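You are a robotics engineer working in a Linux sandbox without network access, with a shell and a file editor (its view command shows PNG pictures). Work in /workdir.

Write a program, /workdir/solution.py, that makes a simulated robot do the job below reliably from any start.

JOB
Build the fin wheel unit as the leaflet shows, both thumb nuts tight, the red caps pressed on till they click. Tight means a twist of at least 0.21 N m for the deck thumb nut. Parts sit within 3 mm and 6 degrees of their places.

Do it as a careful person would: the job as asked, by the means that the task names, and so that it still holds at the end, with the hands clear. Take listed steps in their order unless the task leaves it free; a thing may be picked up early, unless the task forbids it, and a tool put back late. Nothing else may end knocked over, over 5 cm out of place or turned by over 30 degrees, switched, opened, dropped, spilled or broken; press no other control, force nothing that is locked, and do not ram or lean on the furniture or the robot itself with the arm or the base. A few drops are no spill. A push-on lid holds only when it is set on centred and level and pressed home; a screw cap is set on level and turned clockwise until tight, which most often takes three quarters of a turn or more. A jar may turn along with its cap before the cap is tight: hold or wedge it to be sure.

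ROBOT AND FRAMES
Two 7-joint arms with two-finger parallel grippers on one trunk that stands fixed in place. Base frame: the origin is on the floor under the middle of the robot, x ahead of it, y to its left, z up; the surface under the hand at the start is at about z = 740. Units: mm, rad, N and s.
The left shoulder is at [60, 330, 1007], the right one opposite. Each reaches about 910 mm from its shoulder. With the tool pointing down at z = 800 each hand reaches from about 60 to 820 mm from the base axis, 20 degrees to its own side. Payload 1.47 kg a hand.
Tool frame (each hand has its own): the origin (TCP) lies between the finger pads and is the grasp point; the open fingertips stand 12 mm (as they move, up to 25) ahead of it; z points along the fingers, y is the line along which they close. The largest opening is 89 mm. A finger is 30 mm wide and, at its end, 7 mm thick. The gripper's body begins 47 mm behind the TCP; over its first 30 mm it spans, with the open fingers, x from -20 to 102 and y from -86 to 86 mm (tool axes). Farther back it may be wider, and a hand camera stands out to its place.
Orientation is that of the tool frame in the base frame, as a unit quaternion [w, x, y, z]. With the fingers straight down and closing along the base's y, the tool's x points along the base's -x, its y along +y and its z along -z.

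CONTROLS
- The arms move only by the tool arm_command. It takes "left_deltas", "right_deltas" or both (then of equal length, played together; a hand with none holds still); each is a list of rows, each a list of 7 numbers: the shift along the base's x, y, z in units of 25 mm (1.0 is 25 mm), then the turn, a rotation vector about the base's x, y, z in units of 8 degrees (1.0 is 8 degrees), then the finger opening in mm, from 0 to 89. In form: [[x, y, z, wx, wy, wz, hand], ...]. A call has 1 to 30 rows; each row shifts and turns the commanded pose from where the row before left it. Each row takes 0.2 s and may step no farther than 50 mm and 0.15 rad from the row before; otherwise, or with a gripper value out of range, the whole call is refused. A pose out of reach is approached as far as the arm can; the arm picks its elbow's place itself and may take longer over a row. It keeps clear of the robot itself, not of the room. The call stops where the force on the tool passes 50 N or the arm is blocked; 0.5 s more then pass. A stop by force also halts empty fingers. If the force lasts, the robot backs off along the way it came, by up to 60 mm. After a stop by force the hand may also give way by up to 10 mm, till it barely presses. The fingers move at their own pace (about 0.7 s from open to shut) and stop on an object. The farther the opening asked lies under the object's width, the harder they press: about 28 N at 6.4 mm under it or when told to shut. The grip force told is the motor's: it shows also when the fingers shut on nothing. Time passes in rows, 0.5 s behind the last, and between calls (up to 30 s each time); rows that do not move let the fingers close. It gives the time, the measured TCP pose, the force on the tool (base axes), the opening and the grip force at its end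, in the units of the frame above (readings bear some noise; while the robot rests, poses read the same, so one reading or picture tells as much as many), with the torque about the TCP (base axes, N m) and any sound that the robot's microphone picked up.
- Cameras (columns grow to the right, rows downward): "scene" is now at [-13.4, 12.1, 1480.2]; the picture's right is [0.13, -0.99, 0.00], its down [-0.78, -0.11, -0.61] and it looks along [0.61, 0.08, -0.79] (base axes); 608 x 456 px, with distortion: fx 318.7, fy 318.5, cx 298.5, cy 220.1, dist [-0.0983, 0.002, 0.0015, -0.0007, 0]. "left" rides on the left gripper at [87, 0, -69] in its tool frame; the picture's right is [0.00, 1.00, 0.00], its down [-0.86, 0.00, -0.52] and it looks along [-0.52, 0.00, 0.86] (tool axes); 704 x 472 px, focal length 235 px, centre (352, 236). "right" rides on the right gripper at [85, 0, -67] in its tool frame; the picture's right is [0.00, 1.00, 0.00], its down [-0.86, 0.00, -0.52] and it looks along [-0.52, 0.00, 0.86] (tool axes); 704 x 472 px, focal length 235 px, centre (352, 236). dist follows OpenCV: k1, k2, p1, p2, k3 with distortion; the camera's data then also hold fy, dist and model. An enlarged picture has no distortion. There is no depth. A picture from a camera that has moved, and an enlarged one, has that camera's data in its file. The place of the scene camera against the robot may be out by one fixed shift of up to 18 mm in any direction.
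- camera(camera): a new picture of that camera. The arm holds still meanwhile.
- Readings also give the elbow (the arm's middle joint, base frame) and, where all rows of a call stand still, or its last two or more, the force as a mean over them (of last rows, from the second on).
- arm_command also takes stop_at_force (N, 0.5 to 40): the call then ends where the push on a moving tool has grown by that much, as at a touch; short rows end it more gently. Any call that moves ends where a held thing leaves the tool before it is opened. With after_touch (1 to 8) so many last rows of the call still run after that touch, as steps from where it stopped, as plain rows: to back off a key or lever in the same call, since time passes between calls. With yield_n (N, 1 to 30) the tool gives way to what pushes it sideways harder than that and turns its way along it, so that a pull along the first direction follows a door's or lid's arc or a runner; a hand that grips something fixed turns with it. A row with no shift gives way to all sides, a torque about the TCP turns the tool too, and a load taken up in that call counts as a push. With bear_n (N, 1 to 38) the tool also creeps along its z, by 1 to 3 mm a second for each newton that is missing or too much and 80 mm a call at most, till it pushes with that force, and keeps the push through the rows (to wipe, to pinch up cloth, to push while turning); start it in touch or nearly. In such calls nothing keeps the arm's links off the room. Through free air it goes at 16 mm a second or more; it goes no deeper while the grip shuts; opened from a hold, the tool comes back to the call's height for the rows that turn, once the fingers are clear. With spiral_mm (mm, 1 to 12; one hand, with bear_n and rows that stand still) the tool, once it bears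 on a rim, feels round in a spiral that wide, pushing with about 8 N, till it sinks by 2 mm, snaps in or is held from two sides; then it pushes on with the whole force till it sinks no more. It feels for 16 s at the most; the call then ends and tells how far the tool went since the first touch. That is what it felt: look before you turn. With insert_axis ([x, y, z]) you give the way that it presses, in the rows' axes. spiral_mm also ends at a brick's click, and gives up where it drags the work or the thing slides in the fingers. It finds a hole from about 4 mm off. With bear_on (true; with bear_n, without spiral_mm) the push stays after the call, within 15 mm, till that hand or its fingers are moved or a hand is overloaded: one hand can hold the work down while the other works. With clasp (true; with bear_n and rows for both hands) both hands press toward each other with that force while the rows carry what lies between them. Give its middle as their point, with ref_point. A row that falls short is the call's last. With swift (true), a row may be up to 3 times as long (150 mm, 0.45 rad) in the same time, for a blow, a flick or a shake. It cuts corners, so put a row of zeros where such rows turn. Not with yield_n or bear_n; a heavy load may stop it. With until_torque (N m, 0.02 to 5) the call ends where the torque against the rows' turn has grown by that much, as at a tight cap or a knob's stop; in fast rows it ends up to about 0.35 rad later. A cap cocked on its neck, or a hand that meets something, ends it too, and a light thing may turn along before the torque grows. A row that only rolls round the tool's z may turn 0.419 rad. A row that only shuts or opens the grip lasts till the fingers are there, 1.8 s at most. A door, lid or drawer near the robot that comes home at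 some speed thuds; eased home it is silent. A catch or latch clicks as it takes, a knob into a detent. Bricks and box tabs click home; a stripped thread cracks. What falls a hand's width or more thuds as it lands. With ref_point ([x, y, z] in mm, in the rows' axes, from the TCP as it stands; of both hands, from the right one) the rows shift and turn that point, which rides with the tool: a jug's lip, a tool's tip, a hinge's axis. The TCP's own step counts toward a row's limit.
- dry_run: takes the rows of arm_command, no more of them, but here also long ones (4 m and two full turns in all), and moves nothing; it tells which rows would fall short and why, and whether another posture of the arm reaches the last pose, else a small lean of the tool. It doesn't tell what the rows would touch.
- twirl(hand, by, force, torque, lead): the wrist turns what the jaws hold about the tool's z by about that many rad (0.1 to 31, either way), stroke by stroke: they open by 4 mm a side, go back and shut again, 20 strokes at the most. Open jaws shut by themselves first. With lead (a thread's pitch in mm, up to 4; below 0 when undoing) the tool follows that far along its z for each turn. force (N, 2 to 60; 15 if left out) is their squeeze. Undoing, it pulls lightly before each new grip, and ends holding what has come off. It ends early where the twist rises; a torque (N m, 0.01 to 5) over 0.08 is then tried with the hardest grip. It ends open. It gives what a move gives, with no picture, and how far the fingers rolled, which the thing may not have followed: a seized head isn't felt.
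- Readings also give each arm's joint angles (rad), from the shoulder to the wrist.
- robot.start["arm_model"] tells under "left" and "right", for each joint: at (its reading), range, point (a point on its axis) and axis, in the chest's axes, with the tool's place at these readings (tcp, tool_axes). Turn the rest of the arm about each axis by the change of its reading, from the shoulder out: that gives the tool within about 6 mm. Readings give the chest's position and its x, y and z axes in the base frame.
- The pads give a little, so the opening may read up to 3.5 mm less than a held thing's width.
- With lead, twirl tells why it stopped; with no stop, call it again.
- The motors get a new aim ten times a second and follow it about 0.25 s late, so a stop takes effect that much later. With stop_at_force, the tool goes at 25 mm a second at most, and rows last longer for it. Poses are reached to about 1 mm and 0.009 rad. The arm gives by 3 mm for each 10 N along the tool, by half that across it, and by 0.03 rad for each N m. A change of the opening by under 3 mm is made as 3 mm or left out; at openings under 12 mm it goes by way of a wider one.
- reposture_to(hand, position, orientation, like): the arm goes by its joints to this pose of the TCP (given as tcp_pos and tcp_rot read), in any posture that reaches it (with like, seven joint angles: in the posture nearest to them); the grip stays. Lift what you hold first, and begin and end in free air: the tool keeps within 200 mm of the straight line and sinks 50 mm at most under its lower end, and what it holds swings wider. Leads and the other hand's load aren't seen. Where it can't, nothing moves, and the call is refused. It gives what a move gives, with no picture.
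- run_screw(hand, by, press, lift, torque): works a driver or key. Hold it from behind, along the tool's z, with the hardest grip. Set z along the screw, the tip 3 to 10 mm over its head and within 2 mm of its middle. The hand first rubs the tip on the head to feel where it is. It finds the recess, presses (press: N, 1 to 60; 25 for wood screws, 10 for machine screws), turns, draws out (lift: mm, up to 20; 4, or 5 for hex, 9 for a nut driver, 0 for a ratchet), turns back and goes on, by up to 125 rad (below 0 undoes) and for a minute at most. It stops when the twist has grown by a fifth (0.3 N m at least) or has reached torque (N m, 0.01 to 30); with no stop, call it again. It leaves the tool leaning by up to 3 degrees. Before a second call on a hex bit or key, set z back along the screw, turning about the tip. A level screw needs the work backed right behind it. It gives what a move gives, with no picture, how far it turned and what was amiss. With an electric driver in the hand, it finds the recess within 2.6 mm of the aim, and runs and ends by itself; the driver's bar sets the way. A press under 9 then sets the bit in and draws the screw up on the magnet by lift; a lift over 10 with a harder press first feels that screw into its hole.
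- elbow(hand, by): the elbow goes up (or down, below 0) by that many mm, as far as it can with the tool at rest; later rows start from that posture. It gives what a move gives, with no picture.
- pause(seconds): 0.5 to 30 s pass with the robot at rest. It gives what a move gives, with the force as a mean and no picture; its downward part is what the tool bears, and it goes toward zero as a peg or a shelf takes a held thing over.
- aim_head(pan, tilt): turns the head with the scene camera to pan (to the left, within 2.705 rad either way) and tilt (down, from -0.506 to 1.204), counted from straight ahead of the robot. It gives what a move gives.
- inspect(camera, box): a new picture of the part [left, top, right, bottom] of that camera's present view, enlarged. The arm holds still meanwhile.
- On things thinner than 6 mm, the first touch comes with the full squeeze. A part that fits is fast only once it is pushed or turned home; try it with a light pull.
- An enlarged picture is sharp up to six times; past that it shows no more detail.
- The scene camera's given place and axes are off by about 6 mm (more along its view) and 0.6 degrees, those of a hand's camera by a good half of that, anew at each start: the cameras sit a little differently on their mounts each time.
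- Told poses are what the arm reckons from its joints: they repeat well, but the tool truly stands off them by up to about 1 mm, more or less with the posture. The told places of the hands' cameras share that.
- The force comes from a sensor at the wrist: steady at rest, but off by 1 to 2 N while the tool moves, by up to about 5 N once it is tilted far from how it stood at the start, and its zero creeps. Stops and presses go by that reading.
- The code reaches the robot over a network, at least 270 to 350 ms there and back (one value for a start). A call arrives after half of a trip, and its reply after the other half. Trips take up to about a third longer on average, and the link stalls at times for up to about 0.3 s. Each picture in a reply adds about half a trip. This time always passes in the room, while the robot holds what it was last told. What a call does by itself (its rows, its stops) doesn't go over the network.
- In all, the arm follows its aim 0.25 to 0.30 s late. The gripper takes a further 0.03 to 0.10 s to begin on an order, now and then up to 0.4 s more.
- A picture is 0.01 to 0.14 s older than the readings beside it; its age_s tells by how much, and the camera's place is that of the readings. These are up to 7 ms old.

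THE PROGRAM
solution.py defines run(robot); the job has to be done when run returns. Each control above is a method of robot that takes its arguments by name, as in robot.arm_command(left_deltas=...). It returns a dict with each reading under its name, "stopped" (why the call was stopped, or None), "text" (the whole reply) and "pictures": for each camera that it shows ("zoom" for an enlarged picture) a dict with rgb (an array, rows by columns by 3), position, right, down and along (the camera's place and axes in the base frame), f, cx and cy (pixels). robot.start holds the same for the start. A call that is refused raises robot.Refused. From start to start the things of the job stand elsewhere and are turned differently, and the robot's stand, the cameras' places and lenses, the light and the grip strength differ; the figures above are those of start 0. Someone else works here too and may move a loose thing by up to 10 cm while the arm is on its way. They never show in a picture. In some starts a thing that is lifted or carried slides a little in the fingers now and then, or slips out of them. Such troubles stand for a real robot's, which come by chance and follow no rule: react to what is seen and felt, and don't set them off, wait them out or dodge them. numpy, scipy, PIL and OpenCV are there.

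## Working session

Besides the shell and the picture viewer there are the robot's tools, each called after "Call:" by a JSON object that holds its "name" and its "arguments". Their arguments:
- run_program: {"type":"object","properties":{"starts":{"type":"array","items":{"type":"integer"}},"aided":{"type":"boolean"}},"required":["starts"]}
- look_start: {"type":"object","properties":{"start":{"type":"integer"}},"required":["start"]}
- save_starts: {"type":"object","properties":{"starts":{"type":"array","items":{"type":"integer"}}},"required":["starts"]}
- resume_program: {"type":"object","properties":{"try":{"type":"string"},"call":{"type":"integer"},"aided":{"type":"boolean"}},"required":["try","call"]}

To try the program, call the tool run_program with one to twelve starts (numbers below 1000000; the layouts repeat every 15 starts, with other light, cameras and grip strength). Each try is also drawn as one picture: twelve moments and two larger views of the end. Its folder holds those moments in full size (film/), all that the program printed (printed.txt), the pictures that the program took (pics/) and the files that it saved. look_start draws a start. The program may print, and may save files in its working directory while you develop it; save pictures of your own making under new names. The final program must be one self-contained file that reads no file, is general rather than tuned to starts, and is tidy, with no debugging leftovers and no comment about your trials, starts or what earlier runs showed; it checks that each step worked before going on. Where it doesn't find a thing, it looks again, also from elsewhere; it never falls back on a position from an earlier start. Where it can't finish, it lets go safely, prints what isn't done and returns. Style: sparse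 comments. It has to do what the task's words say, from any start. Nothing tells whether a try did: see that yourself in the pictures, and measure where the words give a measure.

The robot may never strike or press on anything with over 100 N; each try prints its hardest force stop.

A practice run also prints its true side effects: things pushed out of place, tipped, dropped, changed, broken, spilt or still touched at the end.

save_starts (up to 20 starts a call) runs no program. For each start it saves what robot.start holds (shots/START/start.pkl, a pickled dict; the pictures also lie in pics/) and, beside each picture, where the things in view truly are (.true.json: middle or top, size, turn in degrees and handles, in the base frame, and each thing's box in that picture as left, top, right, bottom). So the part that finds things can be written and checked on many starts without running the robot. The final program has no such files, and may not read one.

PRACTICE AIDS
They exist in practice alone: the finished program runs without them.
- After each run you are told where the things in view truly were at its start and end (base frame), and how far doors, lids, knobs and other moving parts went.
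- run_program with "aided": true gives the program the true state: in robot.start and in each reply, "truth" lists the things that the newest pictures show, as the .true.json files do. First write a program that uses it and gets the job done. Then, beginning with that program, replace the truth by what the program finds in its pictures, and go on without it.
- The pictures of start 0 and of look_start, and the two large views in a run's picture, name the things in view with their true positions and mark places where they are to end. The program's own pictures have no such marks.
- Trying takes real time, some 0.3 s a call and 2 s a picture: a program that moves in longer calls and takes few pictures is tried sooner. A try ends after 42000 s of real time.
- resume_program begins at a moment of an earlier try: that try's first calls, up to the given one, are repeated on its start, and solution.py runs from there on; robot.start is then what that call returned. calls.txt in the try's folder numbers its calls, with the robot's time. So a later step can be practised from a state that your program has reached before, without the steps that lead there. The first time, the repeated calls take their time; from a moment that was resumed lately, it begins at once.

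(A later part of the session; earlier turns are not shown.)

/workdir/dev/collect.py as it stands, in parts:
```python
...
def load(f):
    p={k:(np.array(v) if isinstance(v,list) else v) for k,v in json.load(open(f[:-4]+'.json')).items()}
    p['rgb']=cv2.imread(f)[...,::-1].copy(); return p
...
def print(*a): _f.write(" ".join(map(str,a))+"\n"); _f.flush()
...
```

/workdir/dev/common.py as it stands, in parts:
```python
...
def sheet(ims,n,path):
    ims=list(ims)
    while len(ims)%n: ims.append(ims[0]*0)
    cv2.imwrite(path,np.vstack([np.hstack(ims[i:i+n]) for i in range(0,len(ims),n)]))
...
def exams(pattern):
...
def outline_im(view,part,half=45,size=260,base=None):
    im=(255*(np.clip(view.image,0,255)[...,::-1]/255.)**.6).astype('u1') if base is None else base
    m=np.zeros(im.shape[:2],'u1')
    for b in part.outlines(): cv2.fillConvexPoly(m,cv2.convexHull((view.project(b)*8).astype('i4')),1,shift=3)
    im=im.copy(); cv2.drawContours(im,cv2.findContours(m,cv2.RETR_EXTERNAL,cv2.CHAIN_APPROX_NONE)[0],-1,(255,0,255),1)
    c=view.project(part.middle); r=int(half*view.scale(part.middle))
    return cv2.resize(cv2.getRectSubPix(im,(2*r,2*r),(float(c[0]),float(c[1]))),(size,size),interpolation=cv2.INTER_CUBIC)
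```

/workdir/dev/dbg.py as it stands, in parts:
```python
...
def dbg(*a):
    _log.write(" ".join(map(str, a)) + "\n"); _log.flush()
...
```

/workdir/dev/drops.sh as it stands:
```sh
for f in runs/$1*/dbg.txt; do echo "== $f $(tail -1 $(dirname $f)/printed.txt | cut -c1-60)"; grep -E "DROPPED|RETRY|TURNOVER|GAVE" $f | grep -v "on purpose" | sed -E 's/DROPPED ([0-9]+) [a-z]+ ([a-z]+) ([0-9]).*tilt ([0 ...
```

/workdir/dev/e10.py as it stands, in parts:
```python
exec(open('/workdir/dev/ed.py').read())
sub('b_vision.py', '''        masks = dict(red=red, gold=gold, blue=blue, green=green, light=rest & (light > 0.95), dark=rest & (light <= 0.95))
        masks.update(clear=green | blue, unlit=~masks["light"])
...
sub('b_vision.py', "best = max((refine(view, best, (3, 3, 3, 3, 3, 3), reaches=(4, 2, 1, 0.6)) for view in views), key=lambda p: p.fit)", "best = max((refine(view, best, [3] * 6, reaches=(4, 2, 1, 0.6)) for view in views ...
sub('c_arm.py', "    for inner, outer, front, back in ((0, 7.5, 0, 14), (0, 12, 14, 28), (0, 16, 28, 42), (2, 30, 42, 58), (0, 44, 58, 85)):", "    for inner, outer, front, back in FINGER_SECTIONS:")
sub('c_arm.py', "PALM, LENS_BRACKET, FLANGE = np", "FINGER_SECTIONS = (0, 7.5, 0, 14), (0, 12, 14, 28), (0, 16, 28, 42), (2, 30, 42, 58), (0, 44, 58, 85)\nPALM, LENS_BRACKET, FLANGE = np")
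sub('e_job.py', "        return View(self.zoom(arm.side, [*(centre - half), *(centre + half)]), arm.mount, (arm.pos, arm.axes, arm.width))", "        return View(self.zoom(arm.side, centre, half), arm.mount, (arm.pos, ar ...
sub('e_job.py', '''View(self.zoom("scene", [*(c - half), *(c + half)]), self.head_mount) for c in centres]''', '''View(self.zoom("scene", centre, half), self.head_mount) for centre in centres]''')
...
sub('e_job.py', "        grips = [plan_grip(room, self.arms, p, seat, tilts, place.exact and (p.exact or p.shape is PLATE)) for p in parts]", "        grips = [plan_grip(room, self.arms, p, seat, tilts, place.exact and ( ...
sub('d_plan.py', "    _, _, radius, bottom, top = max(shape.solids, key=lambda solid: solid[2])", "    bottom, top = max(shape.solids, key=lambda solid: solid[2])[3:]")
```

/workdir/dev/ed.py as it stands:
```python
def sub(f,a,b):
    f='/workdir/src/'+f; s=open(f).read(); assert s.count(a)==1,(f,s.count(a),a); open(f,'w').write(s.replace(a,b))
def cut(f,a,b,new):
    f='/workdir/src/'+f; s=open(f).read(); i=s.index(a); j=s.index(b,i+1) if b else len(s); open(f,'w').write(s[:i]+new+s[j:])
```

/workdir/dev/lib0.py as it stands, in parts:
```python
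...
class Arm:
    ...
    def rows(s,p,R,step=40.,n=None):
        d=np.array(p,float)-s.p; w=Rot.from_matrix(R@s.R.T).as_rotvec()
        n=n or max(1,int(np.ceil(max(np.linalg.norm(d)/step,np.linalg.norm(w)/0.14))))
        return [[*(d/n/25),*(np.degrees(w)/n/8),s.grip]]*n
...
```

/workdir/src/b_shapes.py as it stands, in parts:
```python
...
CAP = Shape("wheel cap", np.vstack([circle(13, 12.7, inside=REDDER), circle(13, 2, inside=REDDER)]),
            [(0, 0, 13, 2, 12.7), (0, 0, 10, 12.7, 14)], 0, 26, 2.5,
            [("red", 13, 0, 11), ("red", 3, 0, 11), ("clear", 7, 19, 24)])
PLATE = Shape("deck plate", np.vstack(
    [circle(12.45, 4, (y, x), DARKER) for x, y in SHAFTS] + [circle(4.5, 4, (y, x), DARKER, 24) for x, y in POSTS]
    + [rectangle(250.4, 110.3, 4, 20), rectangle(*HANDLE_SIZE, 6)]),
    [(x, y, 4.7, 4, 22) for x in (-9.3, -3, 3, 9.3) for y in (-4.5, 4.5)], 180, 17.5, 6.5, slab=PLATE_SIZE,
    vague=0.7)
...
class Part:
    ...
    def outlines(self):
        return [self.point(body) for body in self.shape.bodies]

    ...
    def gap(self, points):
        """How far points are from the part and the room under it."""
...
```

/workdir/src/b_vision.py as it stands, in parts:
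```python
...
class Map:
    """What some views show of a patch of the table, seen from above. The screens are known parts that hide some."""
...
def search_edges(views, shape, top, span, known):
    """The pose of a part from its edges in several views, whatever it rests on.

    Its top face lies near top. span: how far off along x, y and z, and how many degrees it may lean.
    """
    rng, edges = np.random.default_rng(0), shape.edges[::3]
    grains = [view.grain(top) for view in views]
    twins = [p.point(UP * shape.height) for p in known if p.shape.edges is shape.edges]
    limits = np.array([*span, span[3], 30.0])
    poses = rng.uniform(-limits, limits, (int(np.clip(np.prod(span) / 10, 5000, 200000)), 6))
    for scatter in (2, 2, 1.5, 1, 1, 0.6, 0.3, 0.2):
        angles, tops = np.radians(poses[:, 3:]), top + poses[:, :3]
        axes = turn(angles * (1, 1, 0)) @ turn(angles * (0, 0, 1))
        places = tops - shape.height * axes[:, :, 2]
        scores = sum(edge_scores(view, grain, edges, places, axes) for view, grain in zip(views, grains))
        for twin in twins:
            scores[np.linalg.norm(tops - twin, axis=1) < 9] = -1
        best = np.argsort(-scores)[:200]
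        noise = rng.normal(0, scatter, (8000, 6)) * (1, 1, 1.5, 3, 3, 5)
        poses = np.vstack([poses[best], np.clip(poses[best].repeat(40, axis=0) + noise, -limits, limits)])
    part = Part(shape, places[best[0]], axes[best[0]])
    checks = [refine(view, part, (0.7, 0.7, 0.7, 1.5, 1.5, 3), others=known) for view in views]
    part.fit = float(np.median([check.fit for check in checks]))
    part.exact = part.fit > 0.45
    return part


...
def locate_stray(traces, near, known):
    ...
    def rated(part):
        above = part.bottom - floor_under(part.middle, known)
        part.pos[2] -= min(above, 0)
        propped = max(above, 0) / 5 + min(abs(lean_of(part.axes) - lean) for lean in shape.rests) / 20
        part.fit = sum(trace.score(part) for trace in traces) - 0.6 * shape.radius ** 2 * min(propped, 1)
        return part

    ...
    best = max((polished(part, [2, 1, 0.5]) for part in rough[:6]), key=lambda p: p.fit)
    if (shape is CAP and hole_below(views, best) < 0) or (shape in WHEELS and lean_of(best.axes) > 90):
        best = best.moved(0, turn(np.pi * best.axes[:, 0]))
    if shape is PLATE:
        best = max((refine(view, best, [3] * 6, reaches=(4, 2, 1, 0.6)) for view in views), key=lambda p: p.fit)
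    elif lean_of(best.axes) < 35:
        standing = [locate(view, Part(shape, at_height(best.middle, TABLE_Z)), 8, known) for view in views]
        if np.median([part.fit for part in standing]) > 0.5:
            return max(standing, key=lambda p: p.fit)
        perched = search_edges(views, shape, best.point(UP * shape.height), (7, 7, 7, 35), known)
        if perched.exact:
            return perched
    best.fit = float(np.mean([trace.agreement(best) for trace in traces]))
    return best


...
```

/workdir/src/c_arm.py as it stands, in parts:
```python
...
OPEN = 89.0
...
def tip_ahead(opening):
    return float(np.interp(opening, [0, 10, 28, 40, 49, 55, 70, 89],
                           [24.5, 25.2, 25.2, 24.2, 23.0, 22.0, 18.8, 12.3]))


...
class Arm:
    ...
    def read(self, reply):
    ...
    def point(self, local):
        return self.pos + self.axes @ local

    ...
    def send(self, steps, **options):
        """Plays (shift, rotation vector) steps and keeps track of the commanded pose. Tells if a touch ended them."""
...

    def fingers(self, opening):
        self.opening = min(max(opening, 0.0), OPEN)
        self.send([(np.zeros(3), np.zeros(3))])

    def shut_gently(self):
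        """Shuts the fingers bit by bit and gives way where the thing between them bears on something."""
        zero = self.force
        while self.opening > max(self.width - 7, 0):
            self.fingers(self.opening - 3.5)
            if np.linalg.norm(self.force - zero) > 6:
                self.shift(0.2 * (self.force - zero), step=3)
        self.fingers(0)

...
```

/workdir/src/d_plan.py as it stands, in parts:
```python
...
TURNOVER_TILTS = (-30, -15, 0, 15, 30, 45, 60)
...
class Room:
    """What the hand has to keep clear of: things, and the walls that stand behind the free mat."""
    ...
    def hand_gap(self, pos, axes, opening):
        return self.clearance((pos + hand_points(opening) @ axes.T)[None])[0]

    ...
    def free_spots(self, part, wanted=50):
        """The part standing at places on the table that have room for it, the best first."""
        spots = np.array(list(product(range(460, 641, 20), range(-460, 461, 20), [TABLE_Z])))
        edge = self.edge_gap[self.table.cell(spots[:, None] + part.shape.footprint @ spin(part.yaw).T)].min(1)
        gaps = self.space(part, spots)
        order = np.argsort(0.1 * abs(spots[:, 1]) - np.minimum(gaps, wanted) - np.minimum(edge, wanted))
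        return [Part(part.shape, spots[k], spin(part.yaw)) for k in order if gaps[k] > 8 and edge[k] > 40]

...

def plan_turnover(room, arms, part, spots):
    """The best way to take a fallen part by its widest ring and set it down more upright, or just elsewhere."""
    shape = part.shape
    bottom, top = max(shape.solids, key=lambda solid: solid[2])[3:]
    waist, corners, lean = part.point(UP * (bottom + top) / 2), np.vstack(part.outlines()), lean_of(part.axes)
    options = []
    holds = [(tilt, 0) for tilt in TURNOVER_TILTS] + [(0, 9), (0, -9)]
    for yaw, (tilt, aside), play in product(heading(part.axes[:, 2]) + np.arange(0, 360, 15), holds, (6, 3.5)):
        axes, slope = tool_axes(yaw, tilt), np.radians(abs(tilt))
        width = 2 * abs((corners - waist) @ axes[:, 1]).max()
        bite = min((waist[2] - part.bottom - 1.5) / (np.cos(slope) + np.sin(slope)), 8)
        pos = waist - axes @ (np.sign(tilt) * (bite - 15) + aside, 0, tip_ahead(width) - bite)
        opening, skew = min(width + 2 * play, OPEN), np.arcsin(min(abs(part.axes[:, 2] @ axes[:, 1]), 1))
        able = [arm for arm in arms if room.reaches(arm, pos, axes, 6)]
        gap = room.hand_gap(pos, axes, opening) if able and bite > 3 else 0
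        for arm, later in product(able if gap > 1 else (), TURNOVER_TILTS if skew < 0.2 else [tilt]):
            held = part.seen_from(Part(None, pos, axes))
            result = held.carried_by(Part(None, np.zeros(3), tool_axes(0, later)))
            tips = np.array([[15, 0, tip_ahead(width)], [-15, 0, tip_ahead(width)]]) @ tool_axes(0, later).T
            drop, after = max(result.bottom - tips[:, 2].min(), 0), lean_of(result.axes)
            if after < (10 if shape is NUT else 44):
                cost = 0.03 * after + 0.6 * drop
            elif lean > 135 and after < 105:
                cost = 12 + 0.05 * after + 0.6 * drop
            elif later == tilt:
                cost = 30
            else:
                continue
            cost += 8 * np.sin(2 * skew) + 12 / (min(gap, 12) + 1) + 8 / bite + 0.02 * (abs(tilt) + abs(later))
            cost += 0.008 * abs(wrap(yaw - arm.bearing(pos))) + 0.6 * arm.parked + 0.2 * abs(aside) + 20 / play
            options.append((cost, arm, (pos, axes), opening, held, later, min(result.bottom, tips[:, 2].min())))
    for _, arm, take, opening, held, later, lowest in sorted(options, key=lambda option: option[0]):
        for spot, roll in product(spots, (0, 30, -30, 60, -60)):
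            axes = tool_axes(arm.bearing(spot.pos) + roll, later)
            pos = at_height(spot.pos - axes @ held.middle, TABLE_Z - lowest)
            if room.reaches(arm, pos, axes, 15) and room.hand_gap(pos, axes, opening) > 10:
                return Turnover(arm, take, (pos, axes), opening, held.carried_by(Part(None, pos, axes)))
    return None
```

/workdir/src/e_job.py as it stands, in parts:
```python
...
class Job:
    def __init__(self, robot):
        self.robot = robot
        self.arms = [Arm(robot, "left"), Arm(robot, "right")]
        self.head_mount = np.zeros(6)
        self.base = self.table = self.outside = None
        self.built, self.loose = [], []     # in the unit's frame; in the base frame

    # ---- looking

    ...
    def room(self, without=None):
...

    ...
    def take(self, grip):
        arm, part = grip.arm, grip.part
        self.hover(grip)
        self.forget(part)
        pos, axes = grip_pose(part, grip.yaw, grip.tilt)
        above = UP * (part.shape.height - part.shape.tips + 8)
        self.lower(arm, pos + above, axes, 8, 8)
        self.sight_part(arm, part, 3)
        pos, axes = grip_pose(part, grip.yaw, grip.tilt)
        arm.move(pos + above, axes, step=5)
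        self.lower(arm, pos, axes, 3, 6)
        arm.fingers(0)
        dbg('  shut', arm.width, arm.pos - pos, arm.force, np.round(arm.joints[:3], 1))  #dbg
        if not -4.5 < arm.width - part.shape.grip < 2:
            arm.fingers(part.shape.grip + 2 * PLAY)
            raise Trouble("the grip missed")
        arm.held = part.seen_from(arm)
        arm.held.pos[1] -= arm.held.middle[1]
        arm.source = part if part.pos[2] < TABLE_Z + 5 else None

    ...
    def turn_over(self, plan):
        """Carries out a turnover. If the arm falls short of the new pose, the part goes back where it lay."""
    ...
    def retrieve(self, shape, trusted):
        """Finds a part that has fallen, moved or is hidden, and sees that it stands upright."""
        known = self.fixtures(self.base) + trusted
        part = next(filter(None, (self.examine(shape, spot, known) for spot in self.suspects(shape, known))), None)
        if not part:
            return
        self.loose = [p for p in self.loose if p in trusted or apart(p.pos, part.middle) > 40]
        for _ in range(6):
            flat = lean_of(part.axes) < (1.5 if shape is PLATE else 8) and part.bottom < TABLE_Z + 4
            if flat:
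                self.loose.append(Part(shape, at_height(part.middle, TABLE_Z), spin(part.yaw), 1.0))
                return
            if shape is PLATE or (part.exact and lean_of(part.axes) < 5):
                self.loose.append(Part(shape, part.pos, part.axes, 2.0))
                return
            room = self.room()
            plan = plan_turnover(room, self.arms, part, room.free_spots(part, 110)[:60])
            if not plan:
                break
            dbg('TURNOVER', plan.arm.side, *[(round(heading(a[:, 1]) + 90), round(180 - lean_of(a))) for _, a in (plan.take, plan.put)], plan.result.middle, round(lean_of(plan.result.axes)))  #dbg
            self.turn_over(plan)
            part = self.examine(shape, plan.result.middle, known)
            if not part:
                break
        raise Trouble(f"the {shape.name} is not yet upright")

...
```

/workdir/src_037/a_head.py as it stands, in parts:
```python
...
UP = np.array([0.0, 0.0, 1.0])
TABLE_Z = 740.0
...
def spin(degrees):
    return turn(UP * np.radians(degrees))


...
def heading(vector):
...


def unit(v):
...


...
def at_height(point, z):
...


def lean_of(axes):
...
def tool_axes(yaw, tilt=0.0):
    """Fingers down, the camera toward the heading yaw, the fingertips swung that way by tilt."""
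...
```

Call:
{"name": "run_program", "arguments": {"starts": [1009,3,1007,1006], "aided": true}}

```text
start 1009: the program ran to its end; ended at 2856 s after 1206 calls; force stops 0; side effects: fin wheel on the floor; picture: runs/044_start1009/film.png
truly, at the start (base frame, mm): drive gear middle [505.0, -284.0, 763.0], turned 180.0 degrees; pulling wheel middle [813.0, 105.0, 747.0], turned -77.0 degrees; drive gear middle [570.0, -418.0, 763.0], turned -156.0 degrees; sealing wheel middle [577.0, 147.0, 747.0], turned -82.0 degrees; drive gear middle [704.0, -125.0, 763.0], turned 30.0 degrees; pulling wheel middle [559.0, -13.0, 747.0], turned 46.0 degrees; drive gear middle [687.0, -245.0, 763.0], turned 134.0 degrees; sealing wheel middle [488.0, 241.0, 747.0], turned 95.0 degrees; idler gear middle [477.0, -4.0, 751.0], turned -85.0 degrees; deck plate middle [690.0, 339.0, 751.0], turned 7.0 degrees; wheel cap middle [694.0, 210.0, 747.0], turned -108.0 degrees; wheel cap middle [569.0, 454.0, 747.0], turned -81.0 degrees; wheel cap middle [735.0, 524.0, 747.0], turned 11.0 degrees; wheel cap middle [884.0, 426.0, 747.0], turned 143.0 degrees; deck thumb nut middle [569.0, -249.0, 755.0], turned 89.0 degrees; deck thumb nut middle [585.0, -341.0, 755.0], turned -25.0 degrees
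truly, at the end (base frame, mm): drive gear middle [700.0, 95.0, 783.0], turned 177.0 degrees; pulling wheel middle [-2088.0, 2039.0, 7.0], turned 73.0 degrees; drive gear middle [650.0, 95.0, 783.0], turned 158.0 degrees; sealing wheel middle [576.0, 148.0, 747.0], turned -83.0 degrees; drive gear middle [650.0, 5.0, 783.0], turned 13.0 degrees; pulling wheel middle [700.0, 95.0, 799.0], turned 117.0 degrees; drive gear middle [700.0, 5.0, 783.0], turned 141.0 degrees; sealing wheel middle [488.0, 241.0, 747.0], turned 95.0 degrees; idler gear middle [700.0, 50.0, 771.0], turned -99.0 degrees; deck plate middle [675.0, 50.0, 796.0], turned -90.0 degrees; wheel cap middle [694.0, 210.0, 747.0], turned -108.0 degrees; wheel cap middle [569.0, 454.0, 747.0], turned -81.0 degrees; wheel cap middle [735.0, 524.0, 747.0], turned 11.0 degrees; wheel cap middle [884.0, 426.0, 747.0], turned 143.0 degrees; deck thumb nut middle [675.0, 160.0, 805.0], turned 131.0 degrees; deck thumb nut middle [675.0, -60.0, 805.0], turned -39.0 degrees
Looking again: dropped on purpose
Looking again: dropped on purpose
The nut holds against 0.30 N m.
Looking again: dropped on purpose
The nut holds against 0.29 N m.
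Looking again: dropped on purpose
Looking again: no pulling wheel is in sight
Looking again: no pulling wheel is in sight
Looking again: no pulling wheel is in sight
Looking again: no pulling wheel is in sight
Looking again: no pulling wheel is in sight
Looking again: no pulling wheel is in sight
Looking again: no pulling wheel is in sight
Stopped: the pulling wheel could not be fitted
Not fitted: pulling wheel, sealing wheel, sealing wheel, wheel cap, wheel cap, wheel cap, wheel cap

start 3: the program ran to its end; ended at 2053 s after 738 calls; force stops 0; side effects: none; picture: runs/044_start3/film.png
truly, at the start (base frame, mm): drive gear middle [725.0, -360.0, 763.0], turned 95.0 degrees; pulling wheel middle [528.0, 46.0, 747.0], turned -25.0 degrees; drive gear middle [619.0, -130.0, 763.0], turned 160.0 degrees; sealing wheel middle [507.0, 150.0, 747.0], turned -91.0 degrees; drive gear middle [699.0, -129.0, 763.0], turned -90.0 degrees; pulling wheel middle [535.0, -133.0, 747.0], turned -163.0 degrees; drive gear middle [724.0, -259.0, 763.0], turned -169.0 degrees; sealing wheel middle [776.0, -20.0, 747.0], turned 120.0 degrees; idler gear middle [465.0, -333.0, 751.0], turned -7.0 degrees; deck plate middle [635.0, 332.0, 751.0], turned -7.0 degrees; wheel cap middle [561.0, 541.0, 747.0], turned -117.0 degrees; wheel cap middle [877.0, 456.0, 747.0], turned 83.0 degrees; wheel cap middle [462.0, 292.0, 747.0], turned 8.0 degrees; wheel cap middle [694.0, 443.0, 747.0], turned -153.0 degrees; deck thumb nut middle [597.0, 7.0, 755.0], turned 49.0 degrees; deck thumb nut middle [493.0, -210.0, 755.0], turned -151.0 degrees
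truly, at the end (base frame, mm): drive gear middle [650.0, 55.0, 783.0], turned 129.0 degrees; pulling wheel middle [528.0, 46.0, 747.0], turned -25.0 degrees; drive gear middle [700.0, 145.0, 783.0], turned 163.0 degrees; sealing wheel middle [507.0, 150.0, 747.0], turned -91.0 degrees; drive gear middle [700.0, 55.0, 783.0], turned -86.0 degrees; pulling wheel middle [641.0, 170.0, 815.0], turned -133.0 degrees; drive gear middle [650.0, 145.0, 783.0], turned -83.0 degrees; sealing wheel middle [776.0, -20.0, 747.0], turned 120.0 degrees; idler gear middle [700.0, 100.0, 771.0], turned 77.0 degrees; deck plate middle [675.0, 99.0, 796.0], turned -90.0 degrees; wheel cap middle [561.0, 541.0, 747.0], turned -117.0 degrees; wheel cap middle [877.0, 456.0, 747.0], turned 83.0 degrees; wheel cap middle [462.0, 292.0, 747.0], turned 8.0 degrees; wheel cap middle [694.0, 443.0, 747.0], turned -153.0 degrees; deck thumb nut middle [675.0, -10.0, 805.0], turned 8.0 degrees; deck thumb nut middle [675.0, 210.0, 805.0], turned -118.0 degrees
Looking again: dropped on purpose
Looking again: dropped on purpose
Looking again: dropped on purpose
The nut holds against 0.24 N m.
The nut holds against 0.22 N m.
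Looking again: the pulling wheel is not where it was seen
Looking again: the pulling wheel is not where it was seen
Looking again: dropped on purpose
Looking again: the hand met something
Looking again: the hand met something
Looking again: the hand met something
Looking again: the hand met something
Looking again: the hand met something
Stopped: the pulling wheel could not be fitted
Not fitted: pulling wheel, pulling wheel, sealing wheel, sealing wheel, wheel cap, wheel cap, wheel cap, wheel cap

start 1007: the program ran to its end; ended at 1163 s after 596 calls; force stops 0; side effects: none; picture: runs/044_start1007/film.png
truly, at the start (base frame, mm): drive gear middle [837.0, -271.0, 763.0], turned 50.0 degrees; pulling wheel middle [547.0, -121.0, 747.0], turned 138.0 degrees; drive gear middle [485.0, -403.0, 763.0], turned 178.0 degrees; sealing wheel middle [489.0, 102.0, 747.0], turned -139.0 degrees; drive gear middle [726.0, 163.0, 763.0], turned -88.0 degrees; pulling wheel middle [706.0, -261.0, 747.0], turned -40.0 degrees; drive gear middle [768.0, -103.0, 763.0], turned -26.0 degrees; sealing wheel middle [560.0, -10.0, 747.0], turned 128.0 degrees; idler gear middle [660.0, -173.0, 751.0], turned 90.0 degrees; deck plate middle [610.0, 271.0, 751.0], turned -4.0 degrees; wheel cap middle [576.0, 165.0, 747.0], turned -141.0 degrees; wheel cap middle [510.0, 436.0, 747.0], turned 132.0 degrees; wheel cap middle [781.0, 306.0, 747.0], turned 95.0 degrees; wheel cap middle [757.0, 450.0, 747.0], turned -104.0 degrees; deck thumb nut middle [536.0, -194.0, 755.0], turned -55.0 degrees; deck thumb nut middle [593.0, -336.0, 755.0], turned -107.0 degrees
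truly, at the end (base frame, mm): drive gear middle [650.0, 44.0, 783.0], turned 83.0 degrees; pulling wheel middle [547.0, -121.0, 747.0], turned 138.0 degrees; drive gear middle [700.0, -45.0, 783.0], turned 5.0 degrees; sealing wheel middle [489.0, 102.0, 747.0], turned -139.0 degrees; drive gear middle [700.0, 45.0, 783.0], turned 162.0 degrees; pulling wheel middle [706.0, -261.0, 747.0], turned -40.0 degrees; drive gear middle [684.0, 91.0, 775.0], turned -62.0 degrees; sealing wheel middle [560.0, -10.0, 747.0], turned 128.0 degrees; idler gear middle [700.0, 0.0, 771.0], turned 53.0 degrees; deck plate middle [610.0, 271.0, 751.0], turned -4.0 degrees; wheel cap middle [576.0, 165.0, 747.0], turned -141.0 degrees; wheel cap middle [510.0, 436.0, 747.0], turned 132.0 degrees; wheel cap middle [781.0, 306.0, 747.0], turned 95.0 degrees; wheel cap middle [757.0, 450.0, 747.0], turned -104.0 degrees; deck thumb nut middle [536.0, -194.0, 755.0], turned -55.0 degrees; deck thumb nut middle [593.0, -336.0, 755.0], turned -107.0 degrees
Looking again: the idler gear is not where it was seen
Looking again: dropped on purpose
Looking again: dropped on purpose
Looking again: dropped on purpose
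Looking again: dropped on purpose
Looking again: the left arm was stopped: stopped in row 1 (left hand): the held thing left the tool; the commanded pose is now the measured one
Looking again: the left arm was stopped: stopped in row 1 (left hand): the held thing left the tool; the commanded pose is now the measured one
Looking again: the left arm was stopped: stopped in row 1 (left hand): the held thing left the tool; the commanded pose is now the measured one
Looking again: the left arm was stopped: stopped in row 1 (left hand): the held thing left the tool; the commanded pose is now the measured one
Looking again: the left arm was stopped: stopped in row 1 (left hand): the held thing left the tool; the commanded pose is now the measured one
Looking again: the left arm was stopped: stopped in row 1 (left hand): the held thing left the tool; the commanded pose is now the measured one
Looking again: the left arm was stopped: stopped in row 1 (left hand): the held thing left the tool; the commanded pose is now the measured one
Stopped: the drive gear could not be fitted
Not fitted: drive gear, deck plate, thumb nut, thumb nut, pulling wheel, pulling wheel, sealing wheel, sealing wheel, wheel cap, wheel cap, wheel cap, wheel cap

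start 1006: the program ran to its end; ended at 346 s after 190 calls; force stops 0; side effects: none; picture: runs/044_start1006/film.png
truly, at the start (base frame, mm): drive gear middle [608.0, -272.0, 763.0], turned 79.0 degrees; pulling wheel middle [700.0, -296.0, 747.0], turned -100.0 degrees; drive gear middle [497.0, -512.0, 763.0], turned 165.0 degrees; sealing wheel middle [502.0, 239.0, 747.0], turned 84.0 degrees; drive gear middle [767.0, -36.0, 763.0], turned 118.0 degrees; pulling wheel middle [554.0, -179.0, 747.0], turned -34.0 degrees; drive gear middle [819.0, -349.0, 763.0], turned 32.0 degrees; sealing wheel middle [481.0, 21.0, 747.0], turned 4.0 degrees; idler gear middle [472.0, -269.0, 751.0], turned 99.0 degrees; deck plate middle [665.0, 139.0, 751.0], turned -1.0 degrees; wheel cap middle [520.0, 361.0, 747.0], turned -63.0 degrees; wheel cap middle [602.0, 312.0, 747.0], turned 138.0 degrees; wheel cap middle [716.0, 373.0, 747.0], turned 81.0 degrees; wheel cap middle [835.0, 220.0, 747.0], turned -106.0 degrees; deck thumb nut middle [755.0, -167.0, 755.0], turned -24.0 degrees; deck thumb nut middle [631.0, -410.0, 755.0], turned -132.0 degrees
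truly, at the end (base frame, mm): drive gear middle [603.0, -276.0, 763.0], turned 77.0 degrees; pulling wheel middle [700.0, -296.0, 747.0], turned -100.0 degrees; drive gear middle [497.0, -512.0, 763.0], turned 165.0 degrees; sealing wheel middle [502.0, 239.0, 747.0], turned 84.0 degrees; drive gear middle [767.0, -36.0, 763.0], turned 118.0 degrees; pulling wheel middle [554.0, -179.0, 747.0], turned -34.0 degrees; drive gear middle [819.0, -349.0, 763.0], turned 32.0 degrees; sealing wheel middle [481.0, 21.0, 747.0], turned 4.0 degrees; idler gear middle [639.0, -267.0, 758.0], turned 159.0 degrees; deck plate middle [665.0, 139.0, 751.0], turned -1.0 degrees; wheel cap middle [520.0, 361.0, 747.0], turned -63.0 degrees; wheel cap middle [602.0, 312.0, 747.0], turned 138.0 degrees; wheel cap middle [716.0, 373.0, 747.0], turned 81.0 degrees; wheel cap middle [835.0, 220.0, 747.0], turned -106.0 degrees; deck thumb nut middle [755.0, -167.0, 755.0], turned -24.0 degrees; deck thumb nut middle [631.0, -410.0, 755.0], turned -132.0 degrees
Looking again: dropped on purpose
Looking again: the right arm was stopped: stopped in row 1 (right hand): the held thing left the tool; the commanded pose is now the measured one
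Looking again: the idler gear is not yet upright
Looking again: the idler gear is not yet upright
Looking again: the idler gear is not yet upright
Looking again: the idler gear is not yet upright
Looking again: the idler gear is not yet upright
Looking again: the idler gear is not yet upright
Stopped: the idler gear could not be fitted
Not fitted: idler gear, drive gear, drive gear, drive gear, drive gear, deck plate, thumb nut, thumb nut, pulling wheel, pulling wheel, sealing wheel, sealing wheel, wheel cap, wheel cap, wheel cap, wheel cap
```

```bash
cd /workdir; sh dev/drops.sh 044 | cut -c1-170; for s in 1007 1006 3; do echo "..... $s"; n=$(grep -n DROPPED runs/044_start$s/dbg.txt | tail -1 | cut -d: -f1); tail -n +$n runs/044_start$s/dbg.txt | grep -v -E "parked|survey|unit|placed" | cut -c1-190 | head -16; done
```

```text
== runs/044_start1006/dbg.txt Not fitted: idler gear, drive gear, drive gear, drive gear, 
 D0 gear k1 t10 z748 T !right arm was stopped: stopped in row 1 (right hand): the held thing left the tool; the commanded pose is now the measured one !idler gear is not 

== runs/044_start1007/dbg.txt Not fitted: drive gear, deck plate, thumb nut, thumb nut, pu
!idler gear is not where it was seen
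D0 gear k2 t0 z756
D1 gear k2 t118 z730 T
D2 gear k2 t7 z755 T
D4 gear k1 t0 z760 T !left arm was stopped: stopped in row 1 (left hand): the held thing left the tool; the commanded pose is now the measured one T !left arm was stopped

== runs/044_start1009/dbg.txt Not fitted: pulling wheel, sealing wheel, sealing wheel, whe
 D1 gear k1 t0 z760
D3 gear k0 t0 z760 T T
D7 nut k0 t72 z779 T T
D9 wheel k0 t0 z791 !no pulling wheel is in sight !no pulling wheel is in sight !no pulling wheel is in sight !no pulling wheel is in sight !no pulling wheel is in sight 

== runs/044_start3/dbg.txt Not fitted: pulling wheel, pulling wheel, sealing wheel, sea
 D1 gear k2 t4 z755
D3 gear k1 t96 z748 T T
D4 gear k1 t1 z769 !pulling wheel is not where it was seen !pulling wheel is not where it was seen
D8 wheel k1 t103 z781 T !hand met something T !hand met something T !hand met something T !hand met something T !hand met something GAVE UP the pulling wheel could not be

..... 1007
DROPPED 4 drive gear 1 [-19.  44.] | true [ -5.82   1.39 -41.3 ] dyaw 15.0 tilt 0 z [760.0, 806.0]
RETRY dropped on purpose
  suspect [700.84  87.59 750.  ] 0.86
  examined [686.84  89.59 775.02] lean 115 to 33 757.2 0.77 False | true [ 0.16  1.41 -0.02] dyaw -13.8 tilt 116 z [738.0, 812.0]
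TURNOVER left (-72, 0) (11, 0) [640.   440.   757.85] 115
  STOP stopped in row 1 (left hand): the held thing left the tool; the commanded pose is now the measured one [678.6  81.8 800.5]
RETRY the left arm was stopped: stopped in row 1 (left hand): the held thing left the tool; the commanded pose is now the measured one
  suspect [700.84  87.59 750.  ] 0.86
  examined [683.84  89.09 775.94] lean 113 to 31 757.2 0.74 False | true [ 0.16  1.91 -0.94] dyaw 7.8 tilt 116 z [738.0, 811.0]
TURNOVER left (-74, 0) (11, 0) [640.   440.   758.77] 113
  STOP stopped in row 1 (left hand): the held thing left the tool; the commanded pose is now the measured one [676.8  81.6 801.1]
RETRY the left arm was stopped: stopped in row 1 (left hand): the held thing left the tool; the commanded pose is now the measured one
  suspect [700.84  87.59 750.  ] 0.86
  examined [683.84  89.59 775.36] lean 115 to 32 757.2 0.71 False | true [-0.84  1.41 -0.36] dyaw 13.8 tilt 116 z [737.0, 812.0]
TURNOVER left (-73, 0) (11, 0) [640.   440.   758.19] 115
  STOP stopped in row 1 (left hand): the held thing left the tool; the commanded pose is now the measured one [676.9  83.1 800.7]
..... 1006
DROPPED 0 idler gear 1 [-26. -49.] | true [ -18.53 -100.34  -48.  ] dyaw -0.0 tilt 10 z [748.0, 781.0]
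RETRY dropped on purpose
  suspect [ 643.46 -248.55  750.  ] 0.9
  examined [ 630.46 -248.55  762.49] lean 90 to -135 740.0 0.41 False | true [ 0.54 -1.45  2.51] dyaw -0.0 tilt 10 z [748.0, 781.0]
TURNOVER right (90, 15) (29, 15) [540.   -60.   762.49] 90
  STOP stopped in row 1 (right hand): the held thing left the tool; the commanded pose is now the measured one [ 630.8 -241.8  781.4]
RETRY the right arm was stopped: stopped in row 1 (right hand): the held thing left the tool; the commanded pose is now the measured one
  suspect [ 645.46 -268.55  750.  ] 0.9
  examined [ 635.46 -266.55  751.  ] lean 180 to 0 740.0 0.54 False | true [ 3.54 -0.45  7.  ] dyaw -0.0 tilt 20 z [737.0, 779.0]
RETRY the idler gear is not yet upright
  suspect [ 645.46 -268.55  750.  ] 0.9
  examined [ 635.46 -267.55  751.  ] lean 180 to 0 740.0 0.55 False | true [3.54 0.55 7.  ] dyaw -0.0 tilt 20 z [737.0, 779.0]
RETRY the idler gear is not yet upright
  suspect [ 645.46 -268.55  750.  ] 0.9
  examined [ 635.46 -267.55  751.  ] lean 180 to 0 740.0 0.55 False | true [3.54 0.55 7.  ] dyaw 0.0 tilt 20 z [737.0, 779.0]
RETRY the idler gear is not yet upright
..... 3
DROPPED 8 pulling wheel 1 [-27.  46.] | true [-18.12  19.03   6.49] dyaw 24.0 tilt 103 z [781.0, 849.0]
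RETRY dropped on purpose
  suspect [ 344.56 -619.35  750.  ] 0.0
  by edges [650.75 174.15 826.86] 45 0.26 | true [-12.75  -6.15 -11.86] dyaw 26.5 tilt 90 z [785.0, 844.0]
  examined [638.46 168.65 814.46] lean 90 to 131 790.0 0.47 False | true [-0.46 -0.65  0.54] dyaw 7.8 tilt 90 z [785.0, 844.0]
TURNOVER left (-49, 0) (-46, 0) [ 540.  -160.   764.5] 90
RETRY the hand met something
  suspect [ 344.56 -619.35  750.  ] 0.0
  by edges [709.24 204.09 796.99] 35 0.08 | true [-71.24 -36.09  18.01] dyaw 24.4 tilt 90 z [785.0, 844.0]
  examined [638.46 168.65 814.47] lean 90 to 130 790.0 0.47 False | true [-0.46 -0.65  0.53] dyaw 5.6 tilt 90 z [785.0, 844.0]
TURNOVER left (-50, 0) (-46, 0) [ 540.   -160.    764.51] 90
RETRY the hand met something
  suspect [ 344.56 -619.35  750.  ] 0.0
  by edges [643.26 169.85 815.93] 33 0.26 | true [-2.26  0.15 -0.93] dyaw 12.6 tilt 90 z [788.0, 841.0]
  examined [640.46 171.65 814.63] lean 89 to 129 790.0 0.47 False | true [ 0.54 -1.65  0.37] dyaw 25.5 tilt 90 z [788.0, 841.0]
TURNOVER left (-51, 0) (-46, 0) [ 540.   -160.    764.59] 89
```

```bash
cd /workdir && s=1009; n=$(grep -n DROPPED runs/044_start$s/dbg.txt | tail -1 | cut -d: -f1); tail -n +$n runs/044_start$s/dbg.txt | grep -v -E "parked|survey|unit|placed" | cut -c1-190 | head -10; echo; grep -n "shut" runs/044_start*/dbg.txt | awk 'NF>10' | cut -c1-140 | tail -5; head -3 runs/044_start1006/calls.txt | cut -c1-200
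```

```text
DROPPED 9 pulling wheel 0 [-31.  44.] | true [54.87  1.58 -9.8 ] dyaw -3.0 tilt 0 z [791.0, 806.0]
RETRY dropped on purpose
  suspect [ 345.86 -670.22  750.  ] 0.0
  by edges [712.62 153.48 797.28] 35 0.11 | true [-12.62 -58.48   1.72] dyaw -24.6 tilt 0 z [791.0, 806.0]
  examined [640.1  129.78 763.77] lean 0 to 0 756.8 0.0 False | true [ 59.9  -34.78  35.23] dyaw -26.5 tilt 0 z [791.0, 806.0]
  by edges [710.75  49.08 796.43] 49 0.29 | true [-10.75  45.92   2.57] dyaw -9.1 tilt 0 z [791.0, 806.0]
  examined [659.62 -34.22 797.07] lean 0 to 0 790.1 0.0 False | true [ 40.38 129.22   1.93] dyaw -3.0 tilt 0 z [791.0, 806.0]
  suspect [941.86 297.78 750.  ] 0.69
  examined [922.86 249.78 806.  ] lean 31 to -84 787.4 0.2 False | true [-222.86 -154.78   -7.  ] dyaw 29.1 tilt 0 z [791.0, 806.0]
  suspect [405.86 177.78 750.  ] 0.0

runs/044_start3/dbg.txt:104:  shut 18.0 [0.19 0.56 0.  ] [ 0.2 -1.   0.7] [-0.2  0.6  0.2]
runs/044_start3/dbg.txt:111:  shut 28.1 [ 0.31 -0.03 -0.1 ] [ 0.3 -0.1  0.7] [0.7 1.  0.4]
runs/044_start3/dbg.txt:132:  shut 28.1 [-0.5  -0.16  0.2 ] [-0.5 -1.   0. ] [ 0.6  0.6 -0. ]
runs/044_start3/dbg.txt:138:  shut 27.6 [ 0.15 -0.37 -0.3 ] [-0.6 -0.5  0.1] [0.5 0.6 0.2]
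runs/044_start3/dbg.txt:184:  shut 48.7 [-0.62  1.59  0.1 ] [-0.4 -1.3 -0.3] [0.5 0.9 0.4]
1 6.7 s arm_command
2 8.5 s arm_command
3 15.3 s arm_command
```

```bash
cd /workdir && python3 - <<'E'
exec(open('/workdir/dev/ed.py').read())
cut('d_plan.py','def plan_turnover(','        able = [arm for arm in arms','''def plan_turnover(room, arms, part, spots, failed):
    """The best way to take a fallen part by its widest ring and set it down more upright, or just elsewhere.

    A large ring is pinched near its top where the pads face it. failed: closing lines that were tried in vain.
    """
    shape, axis, lean, corners = part.shape, part.axes[:, 2], lean_of(part.axes), np.vstack(part.outlines())
    radius, bottom, top = max(shape.solids, key=lambda solid: solid[2])[2:]
    options = []
    holds = [(tilt, 0) for tilt in TURNOVER_TILTS] + [(0, 9), (0, -9)]
    for yaw, (tilt, aside), play in product(heading(axis) + np.arange(0, 360, 15), holds, (6, 3.5)):
        axes, slope = tool_axes(yaw, tilt), np.radians(abs(tilt))
        skew, target = np.arcsin(min(abs(axis @ axes[:, 1]), 1)), part.point(UP * (bottom + top) / 2)
        if skew > 0.9 and radius > 20:
            target = target + (radius - 6) * unit(UP - axis[2] * axis)
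        width = 2 * abs((corners[corners[:, 2] > target[2] - 12] - target) @ axes[:, 1]).max()
        bite = min((target[2] - part.bottom - 1.5) / (np.cos(slope) + np.sin(slope)), 8)
        pos = target - axes @ (np.sign(tilt) * (bite - 15) + aside, 0, tip_ahead(width) - bite)
        opening = min(width + 2 * play, OPEN)
''')
sub('d_plan.py','''+ 0.2 * abs(aside) + 20 / play
''','''+ 0.2 * abs(aside) + 20 / play
            cost += 25 * sum(abs(line @ axes[:, 1]) > 0.93 for line in failed)
''')
sub('e_job.py','''room.free_spots(part, 110)[:60])''','''room.free_spots(part, 110)[:60], self.failed_grips)''')
sub('e_job.py','''        self.built, self.loose = [], []     # in the unit's frame; in the base frame
''','''        self.built, self.loose = [], []     # in the unit's frame; in the base frame
        self.failed_grips = []
''')
sub('e_job.py','''            self.turn_over(plan)
''','''            self.failed_grips.append(plan.take[1][:, 1])
            self.turn_over(plan)
            self.failed_grips.clear()
''')
sub('c_arm.py','''    def fingers(self, opening):
        self.opening = min(max(opening, 0.0), OPEN)
        self.send([(np.zeros(3), np.zeros(3))])
''','''    def fingers(self, opening, **options):
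        self.opening = min(max(opening, 0.0), OPEN)
        self.send([(np.zeros(3), np.zeros(3))], **options)
''')
sub('c_arm.py','''self.fingers(self.opening - 3.5)''','''self.fingers(self.opening - 3.5, stop_at_force=30)''')
E
cat > dev/t31.py <<'E'
exec(open('/workdir/dev/common.py').read())
from types import SimpleNamespace as NS
st=pickle.load(open(sorted(glob.glob('/workdir/shots/*/start.pkl'))[0],'rb'))
arms=[Arm(NS(start=st),s) for s in ('left','right')]
def room_of(d):
    t=Map([],d['low'],d['low']+2*np.array(d['oshape'])); out=np.unpackbits(d['outside'])[:np.prod(d['oshape'])].reshape(d['oshape'])>0
    t.xy=t.xy[:out.shape[0],:out.shape[1]]
    return Room(d['known'],t,out,d['known'][0])
for run,idx in (('044_start1007',-1),('044_start1006',-1),('044_start3',-1)):
    for d in exams(run): pass
    r=room_of(d); p=d['part']; failed=[]
    print(run,p.shape.name,p.middle,round(lean_of(p.axes)),[(k.shape.name[:4],k.pos.round()) for k in d['known'] if k.gap(p.middle)<40])
    for k in range(3):
        pl=plan_turnover(r,arms,p,r.free_spots(p,110)[:60],failed)
        if not pl: print('  none'); break
        print('  ',pl.arm.side,[(round(heading(a[:,1])+90),round(180-lean_of(a))) for _,a in (pl.take,pl.put)],pl.take[0],round(pl.opening),round(lean_of(pl.result.axes)),'gap %.1f'%r.hand_gap(*pl.take,pl.opening)); failed.append(pl.take[1][:,1])
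E
python3 dev/t31.py; grep survey runs/044_start1006/dbg.txt | tail -1 | cut -c1-260; grep -n -B3 -A1 "" runs/044_start3/calls.txt | tail -0; python3 - <<'E'
exec(open('/workdir/dev/common.py').read())
ims=[]
E=list(exams('044_start1006'))
for d in (E[0],E[-1]): ims+=[outline_im(v,d['part'],55,260) for v in d['views']]
for d in exams('044_start3'): pass
ims+=[outline_im(v,d['part'],65,260) for v in d['views']]
for d in exams('044_start1007'): pass
ims+=[outline_im(v,d['part'],65,260) for v in d['views']]
sheet(ims,6,'/workdir/dev/o.png')
E
```

```text
044_start1007 drive gear [683.84  89.59 775.47] 114 [('base', array([675.,  -0., 741.])), ('driv', array([700.,  44., 761.])), ('driv', array([650.,  45., 761.]))]
   left [(-60, 15), (11, 15)] [678.53  83.84 820.92] 33 114 gap 7.9
   left [(-90, 0), (11, 0)] [677.38  85.84 818.83] 50 114 gap 15.1
   left [(-30, 15), (11, 15)] [679.54  84.59 820.22] 49 114 gap 3.9
044_start1006 idler gear [ 635.96 -267.55  751.  ] 180 [('base', array([ 675., -101.,  741.])), ('driv', array([ 597., -275.,  740.]))]
  none
044_start3 pulling wheel [640.46 170.65 814.58] 90 [('base', array([675., 101., 741.])), ('driv', array([649., 146., 761.])), ('deck', array([675., 101., 786.])), ('thum', array([674., 211., 790.]))]
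   left [(41, 0), (-46, 0)] [640.8  170.26 850.28] 27 90 gap 11.8
   left [(-49, 0), (-46, 0)] [640.79 170.27 829.62] 56 90 gap 1.6
   left [(11, 0), (-46, 0)] [640.8  170.26 849.71] 47 90 gap 11.7
survey dri:493,-510 dri:813,-347 dri:765,-36 dri:597,-274 sea:480,21 whe:521,362 pul:552,-179 whe:603,313 sea:501,239 thu:630,-410 pul:699,-296 whe:717,373 whe:834,219 thu:758,-169 idl:646,-268 dec:667,139 0
```

View /workdir/dev/o.png

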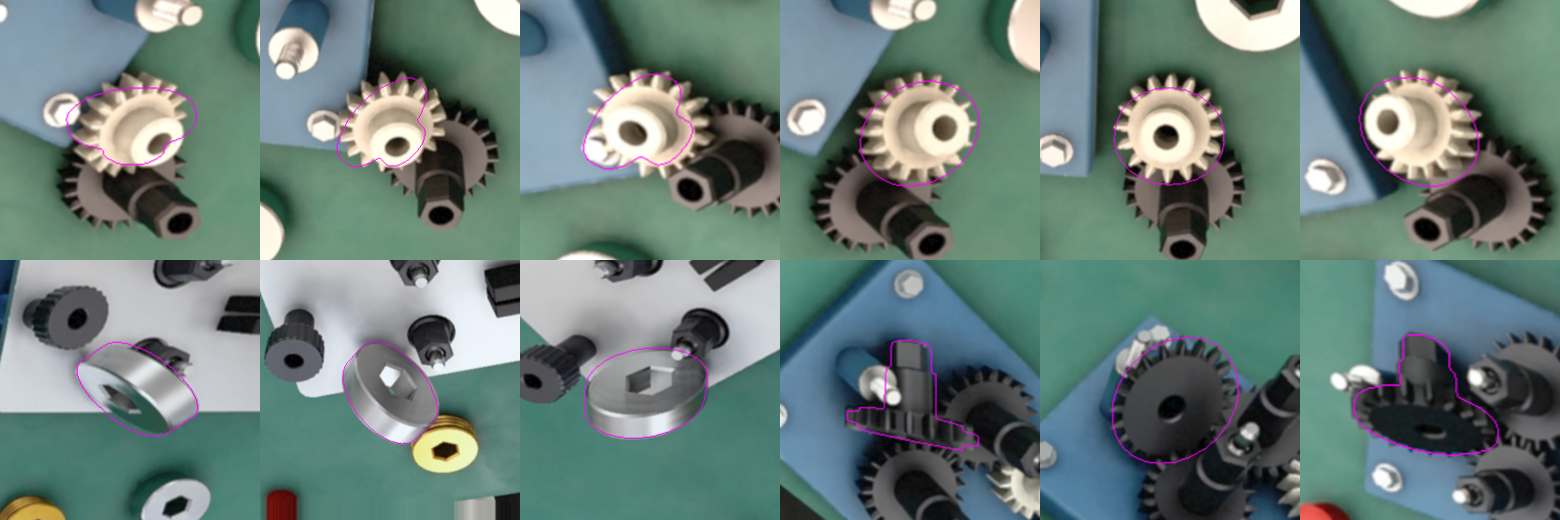

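```bash
cd /workdir && cat > dev/t32.py <<'E'
exec(open('/workdir/dev/common.py').read())
seen=set(); rows=[]
for d in exams('04*'):
    if d['shape'] in (PLATE,CAP) or not d['truth']: continue
    nme={'thumb nut':'deck thumb nut'}.get(d['name'],d['name']); c=[x for x in d['truth'] if x['name']==nme]
    p=d['part']
    if not c: continue
    tr=min(c,key=lambda x:np.linalg.norm(p.middle-x['centre']))
    key=(d['run'],d['name'],tuple(np.round(np.array(tr['centre'])/4)),tr['tilt']//8)
    if key in seen or np.linalg.norm(p.middle-tr['centre'])>15 or tr['tilt']<3: continue
    seen.add(key)
    q=search_edges(d['views'],d['shape'],p.middle+UP*d['shape'].height/2,(12,12,12,35),d['known'])
    rows.append((tr['tilt'],d['name'][:5],round(lean_of(p.axes)),round(q.fit,2),round(lean_of(q.axes)),round(np.linalg.norm(q.middle-tr['centre']),1)))
for r in sorted(rows):
    if r[0]<50 or r[3]>0.3: print(*r,end=' | ')
print(len(rows))
E
timeout 570 python3 dev/t32.py
```

```text
4 drive 5 0.94 5 0.8 | 5 idler 6 0.69 5 1.3 | 7 drive 7 0.96 7 0.6 | 10 idler 90 0.7 10 1.1 | 19 seali 18 0.85 19 1.5 | 20 idler 180 0.73 18 0.8 | 30 drive 31 0.84 31 1.6 | 36 drive 36 0.89 36 1.8 | 36 pulli 35 0.87 35 0.8 | 42 seali 37 0.75 42 1.1 | 47 pulli 43 0.84 42 1.7 | 90 seali 89 0.44 11 12.5 | 118 drive 118 0.31 15 13.4 | 118 drive 118 0.32 22 15.1 | 136 idler 136 0.32 36 2.7 | 180 idler 21 0.41 4 1.6 | 180 idler 177 0.44 3 1.4 | 180 idler 180 0.43 2 1.0 | 180 pulli 0 0.89 1 0.5 | 180 pulli 1 0.91 2 0.2 | 180 thumb 180 0.33 5 1.7 | 180 thumb 180 0.34 3 1.5 | 180 thumb 180 0.4 6 2.5 | 62
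```

```bash
cd /workdir && python3 - <<'E'
exec(open('/workdir/dev/ed.py').read())
sub('b_vision.py','part.exact = part.fit > 0.45','part.exact = part.fit > 0.55')
sub('b_vision.py','''            return max(standing, key=lambda p: p.fit)
        perched = search_edges(views, shape, best.point(UP * shape.height), (7, 7, 7, 35), known)
        if perched.exact:
            return perched
''','''            return max(standing, key=lambda p: p.fit)
    if shape is not PLATE and (shape is not CAP or lean_of(best.axes) < 35):
        propped = search_edges(views, shape, best.middle + UP * shape.height / 2, (12, 12, 12, 35), known)
        if propped.exact:
            return propped
''')
sub('b_vision.py','''        propped = max(above, 0) / 5 +''','''        unsteady = max(above, 0) / 5 +''')
sub('b_vision.py','''min(propped, 1)''','''min(unsteady, 1)''')
cut('e_job.py','''            flat = lean_of(part.axes)''','''            dbg('TURNOVER\'''','''            lean, room = lean_of(part.axes), self.room()
            if lean < (1.5 if shape is PLATE else 8) and part.bottom < TABLE_Z + 4:
                self.loose.append(Part(shape, at_height(part.middle, TABLE_Z), spin(part.yaw), 1.0))
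                return
            level = shape is PLATE or (part.exact and lean < 5)
            plan = not level and plan_turnover(room, self.arms, part, room.free_spots(part, 110), self.failed_grips)
            if not plan and (level or part.exact):
                self.loose.append(Part(shape, part.pos, part.axes, 2.0))
                return
            if not plan:
                break
''')
sub('d_plan.py','product(spots, (0, 30, -30, 60, -60))','product(spots[:60], (0, 30, -30, 60, -60))')
sub('e_job.py','above = UP * (part.shape.height - part.shape.tips + 8)','above = part.axes[:, 2] * (part.shape.height - part.shape.tips + 8)')
E
python3 dev/build.py dev/x_drop.py; grep -n "def retrieve" -A27 src/e_job.py | grep -v dbg | cut -c1-130
```

```text
1828 lines
495:    def retrieve(self, shape, trusted):
496-        """Finds a part that has fallen, moved or is hidden, and sees that it stands upright."""
497-        known = self.fixtures(self.base) + trusted
498-        part = next(filter(None, (self.examine(shape, spot, known) for spot in self.suspects(shape, known))), None)
499-        if not part:
500-            return
501-        self.loose = [p for p in self.loose if p in trusted or apart(p.pos, part.middle) > 40]
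502-        for _ in range(6):
503-            lean, room = lean_of(part.axes), self.room()
504-            if lean < (1.5 if shape is PLATE else 8) and part.bottom < TABLE_Z + 4:
505-                self.loose.append(Part(shape, at_height(part.middle, TABLE_Z), spin(part.yaw), 1.0))
506-                return
507-            level = shape is PLATE or (part.exact and lean < 5)
508-            plan = not level and plan_turnover(room, self.arms, part, room.free_spots(part, 110), self.failed_grips)
509-            if not plan and (level or part.exact):
510-                self.loose.append(Part(shape, part.pos, part.axes, 2.0))
511-                return
512-            if not plan:
513-                break
515-            self.failed_grips.append(plan.take[1][:, 1])
516-            self.turn_over(plan)
517-            self.failed_grips.clear()
518-            part = self.examine(shape, plan.result.middle, known)
519-            if not part:
520-                break
521-        raise Trouble(f"the {shape.name} is not yet upright")
522-
```

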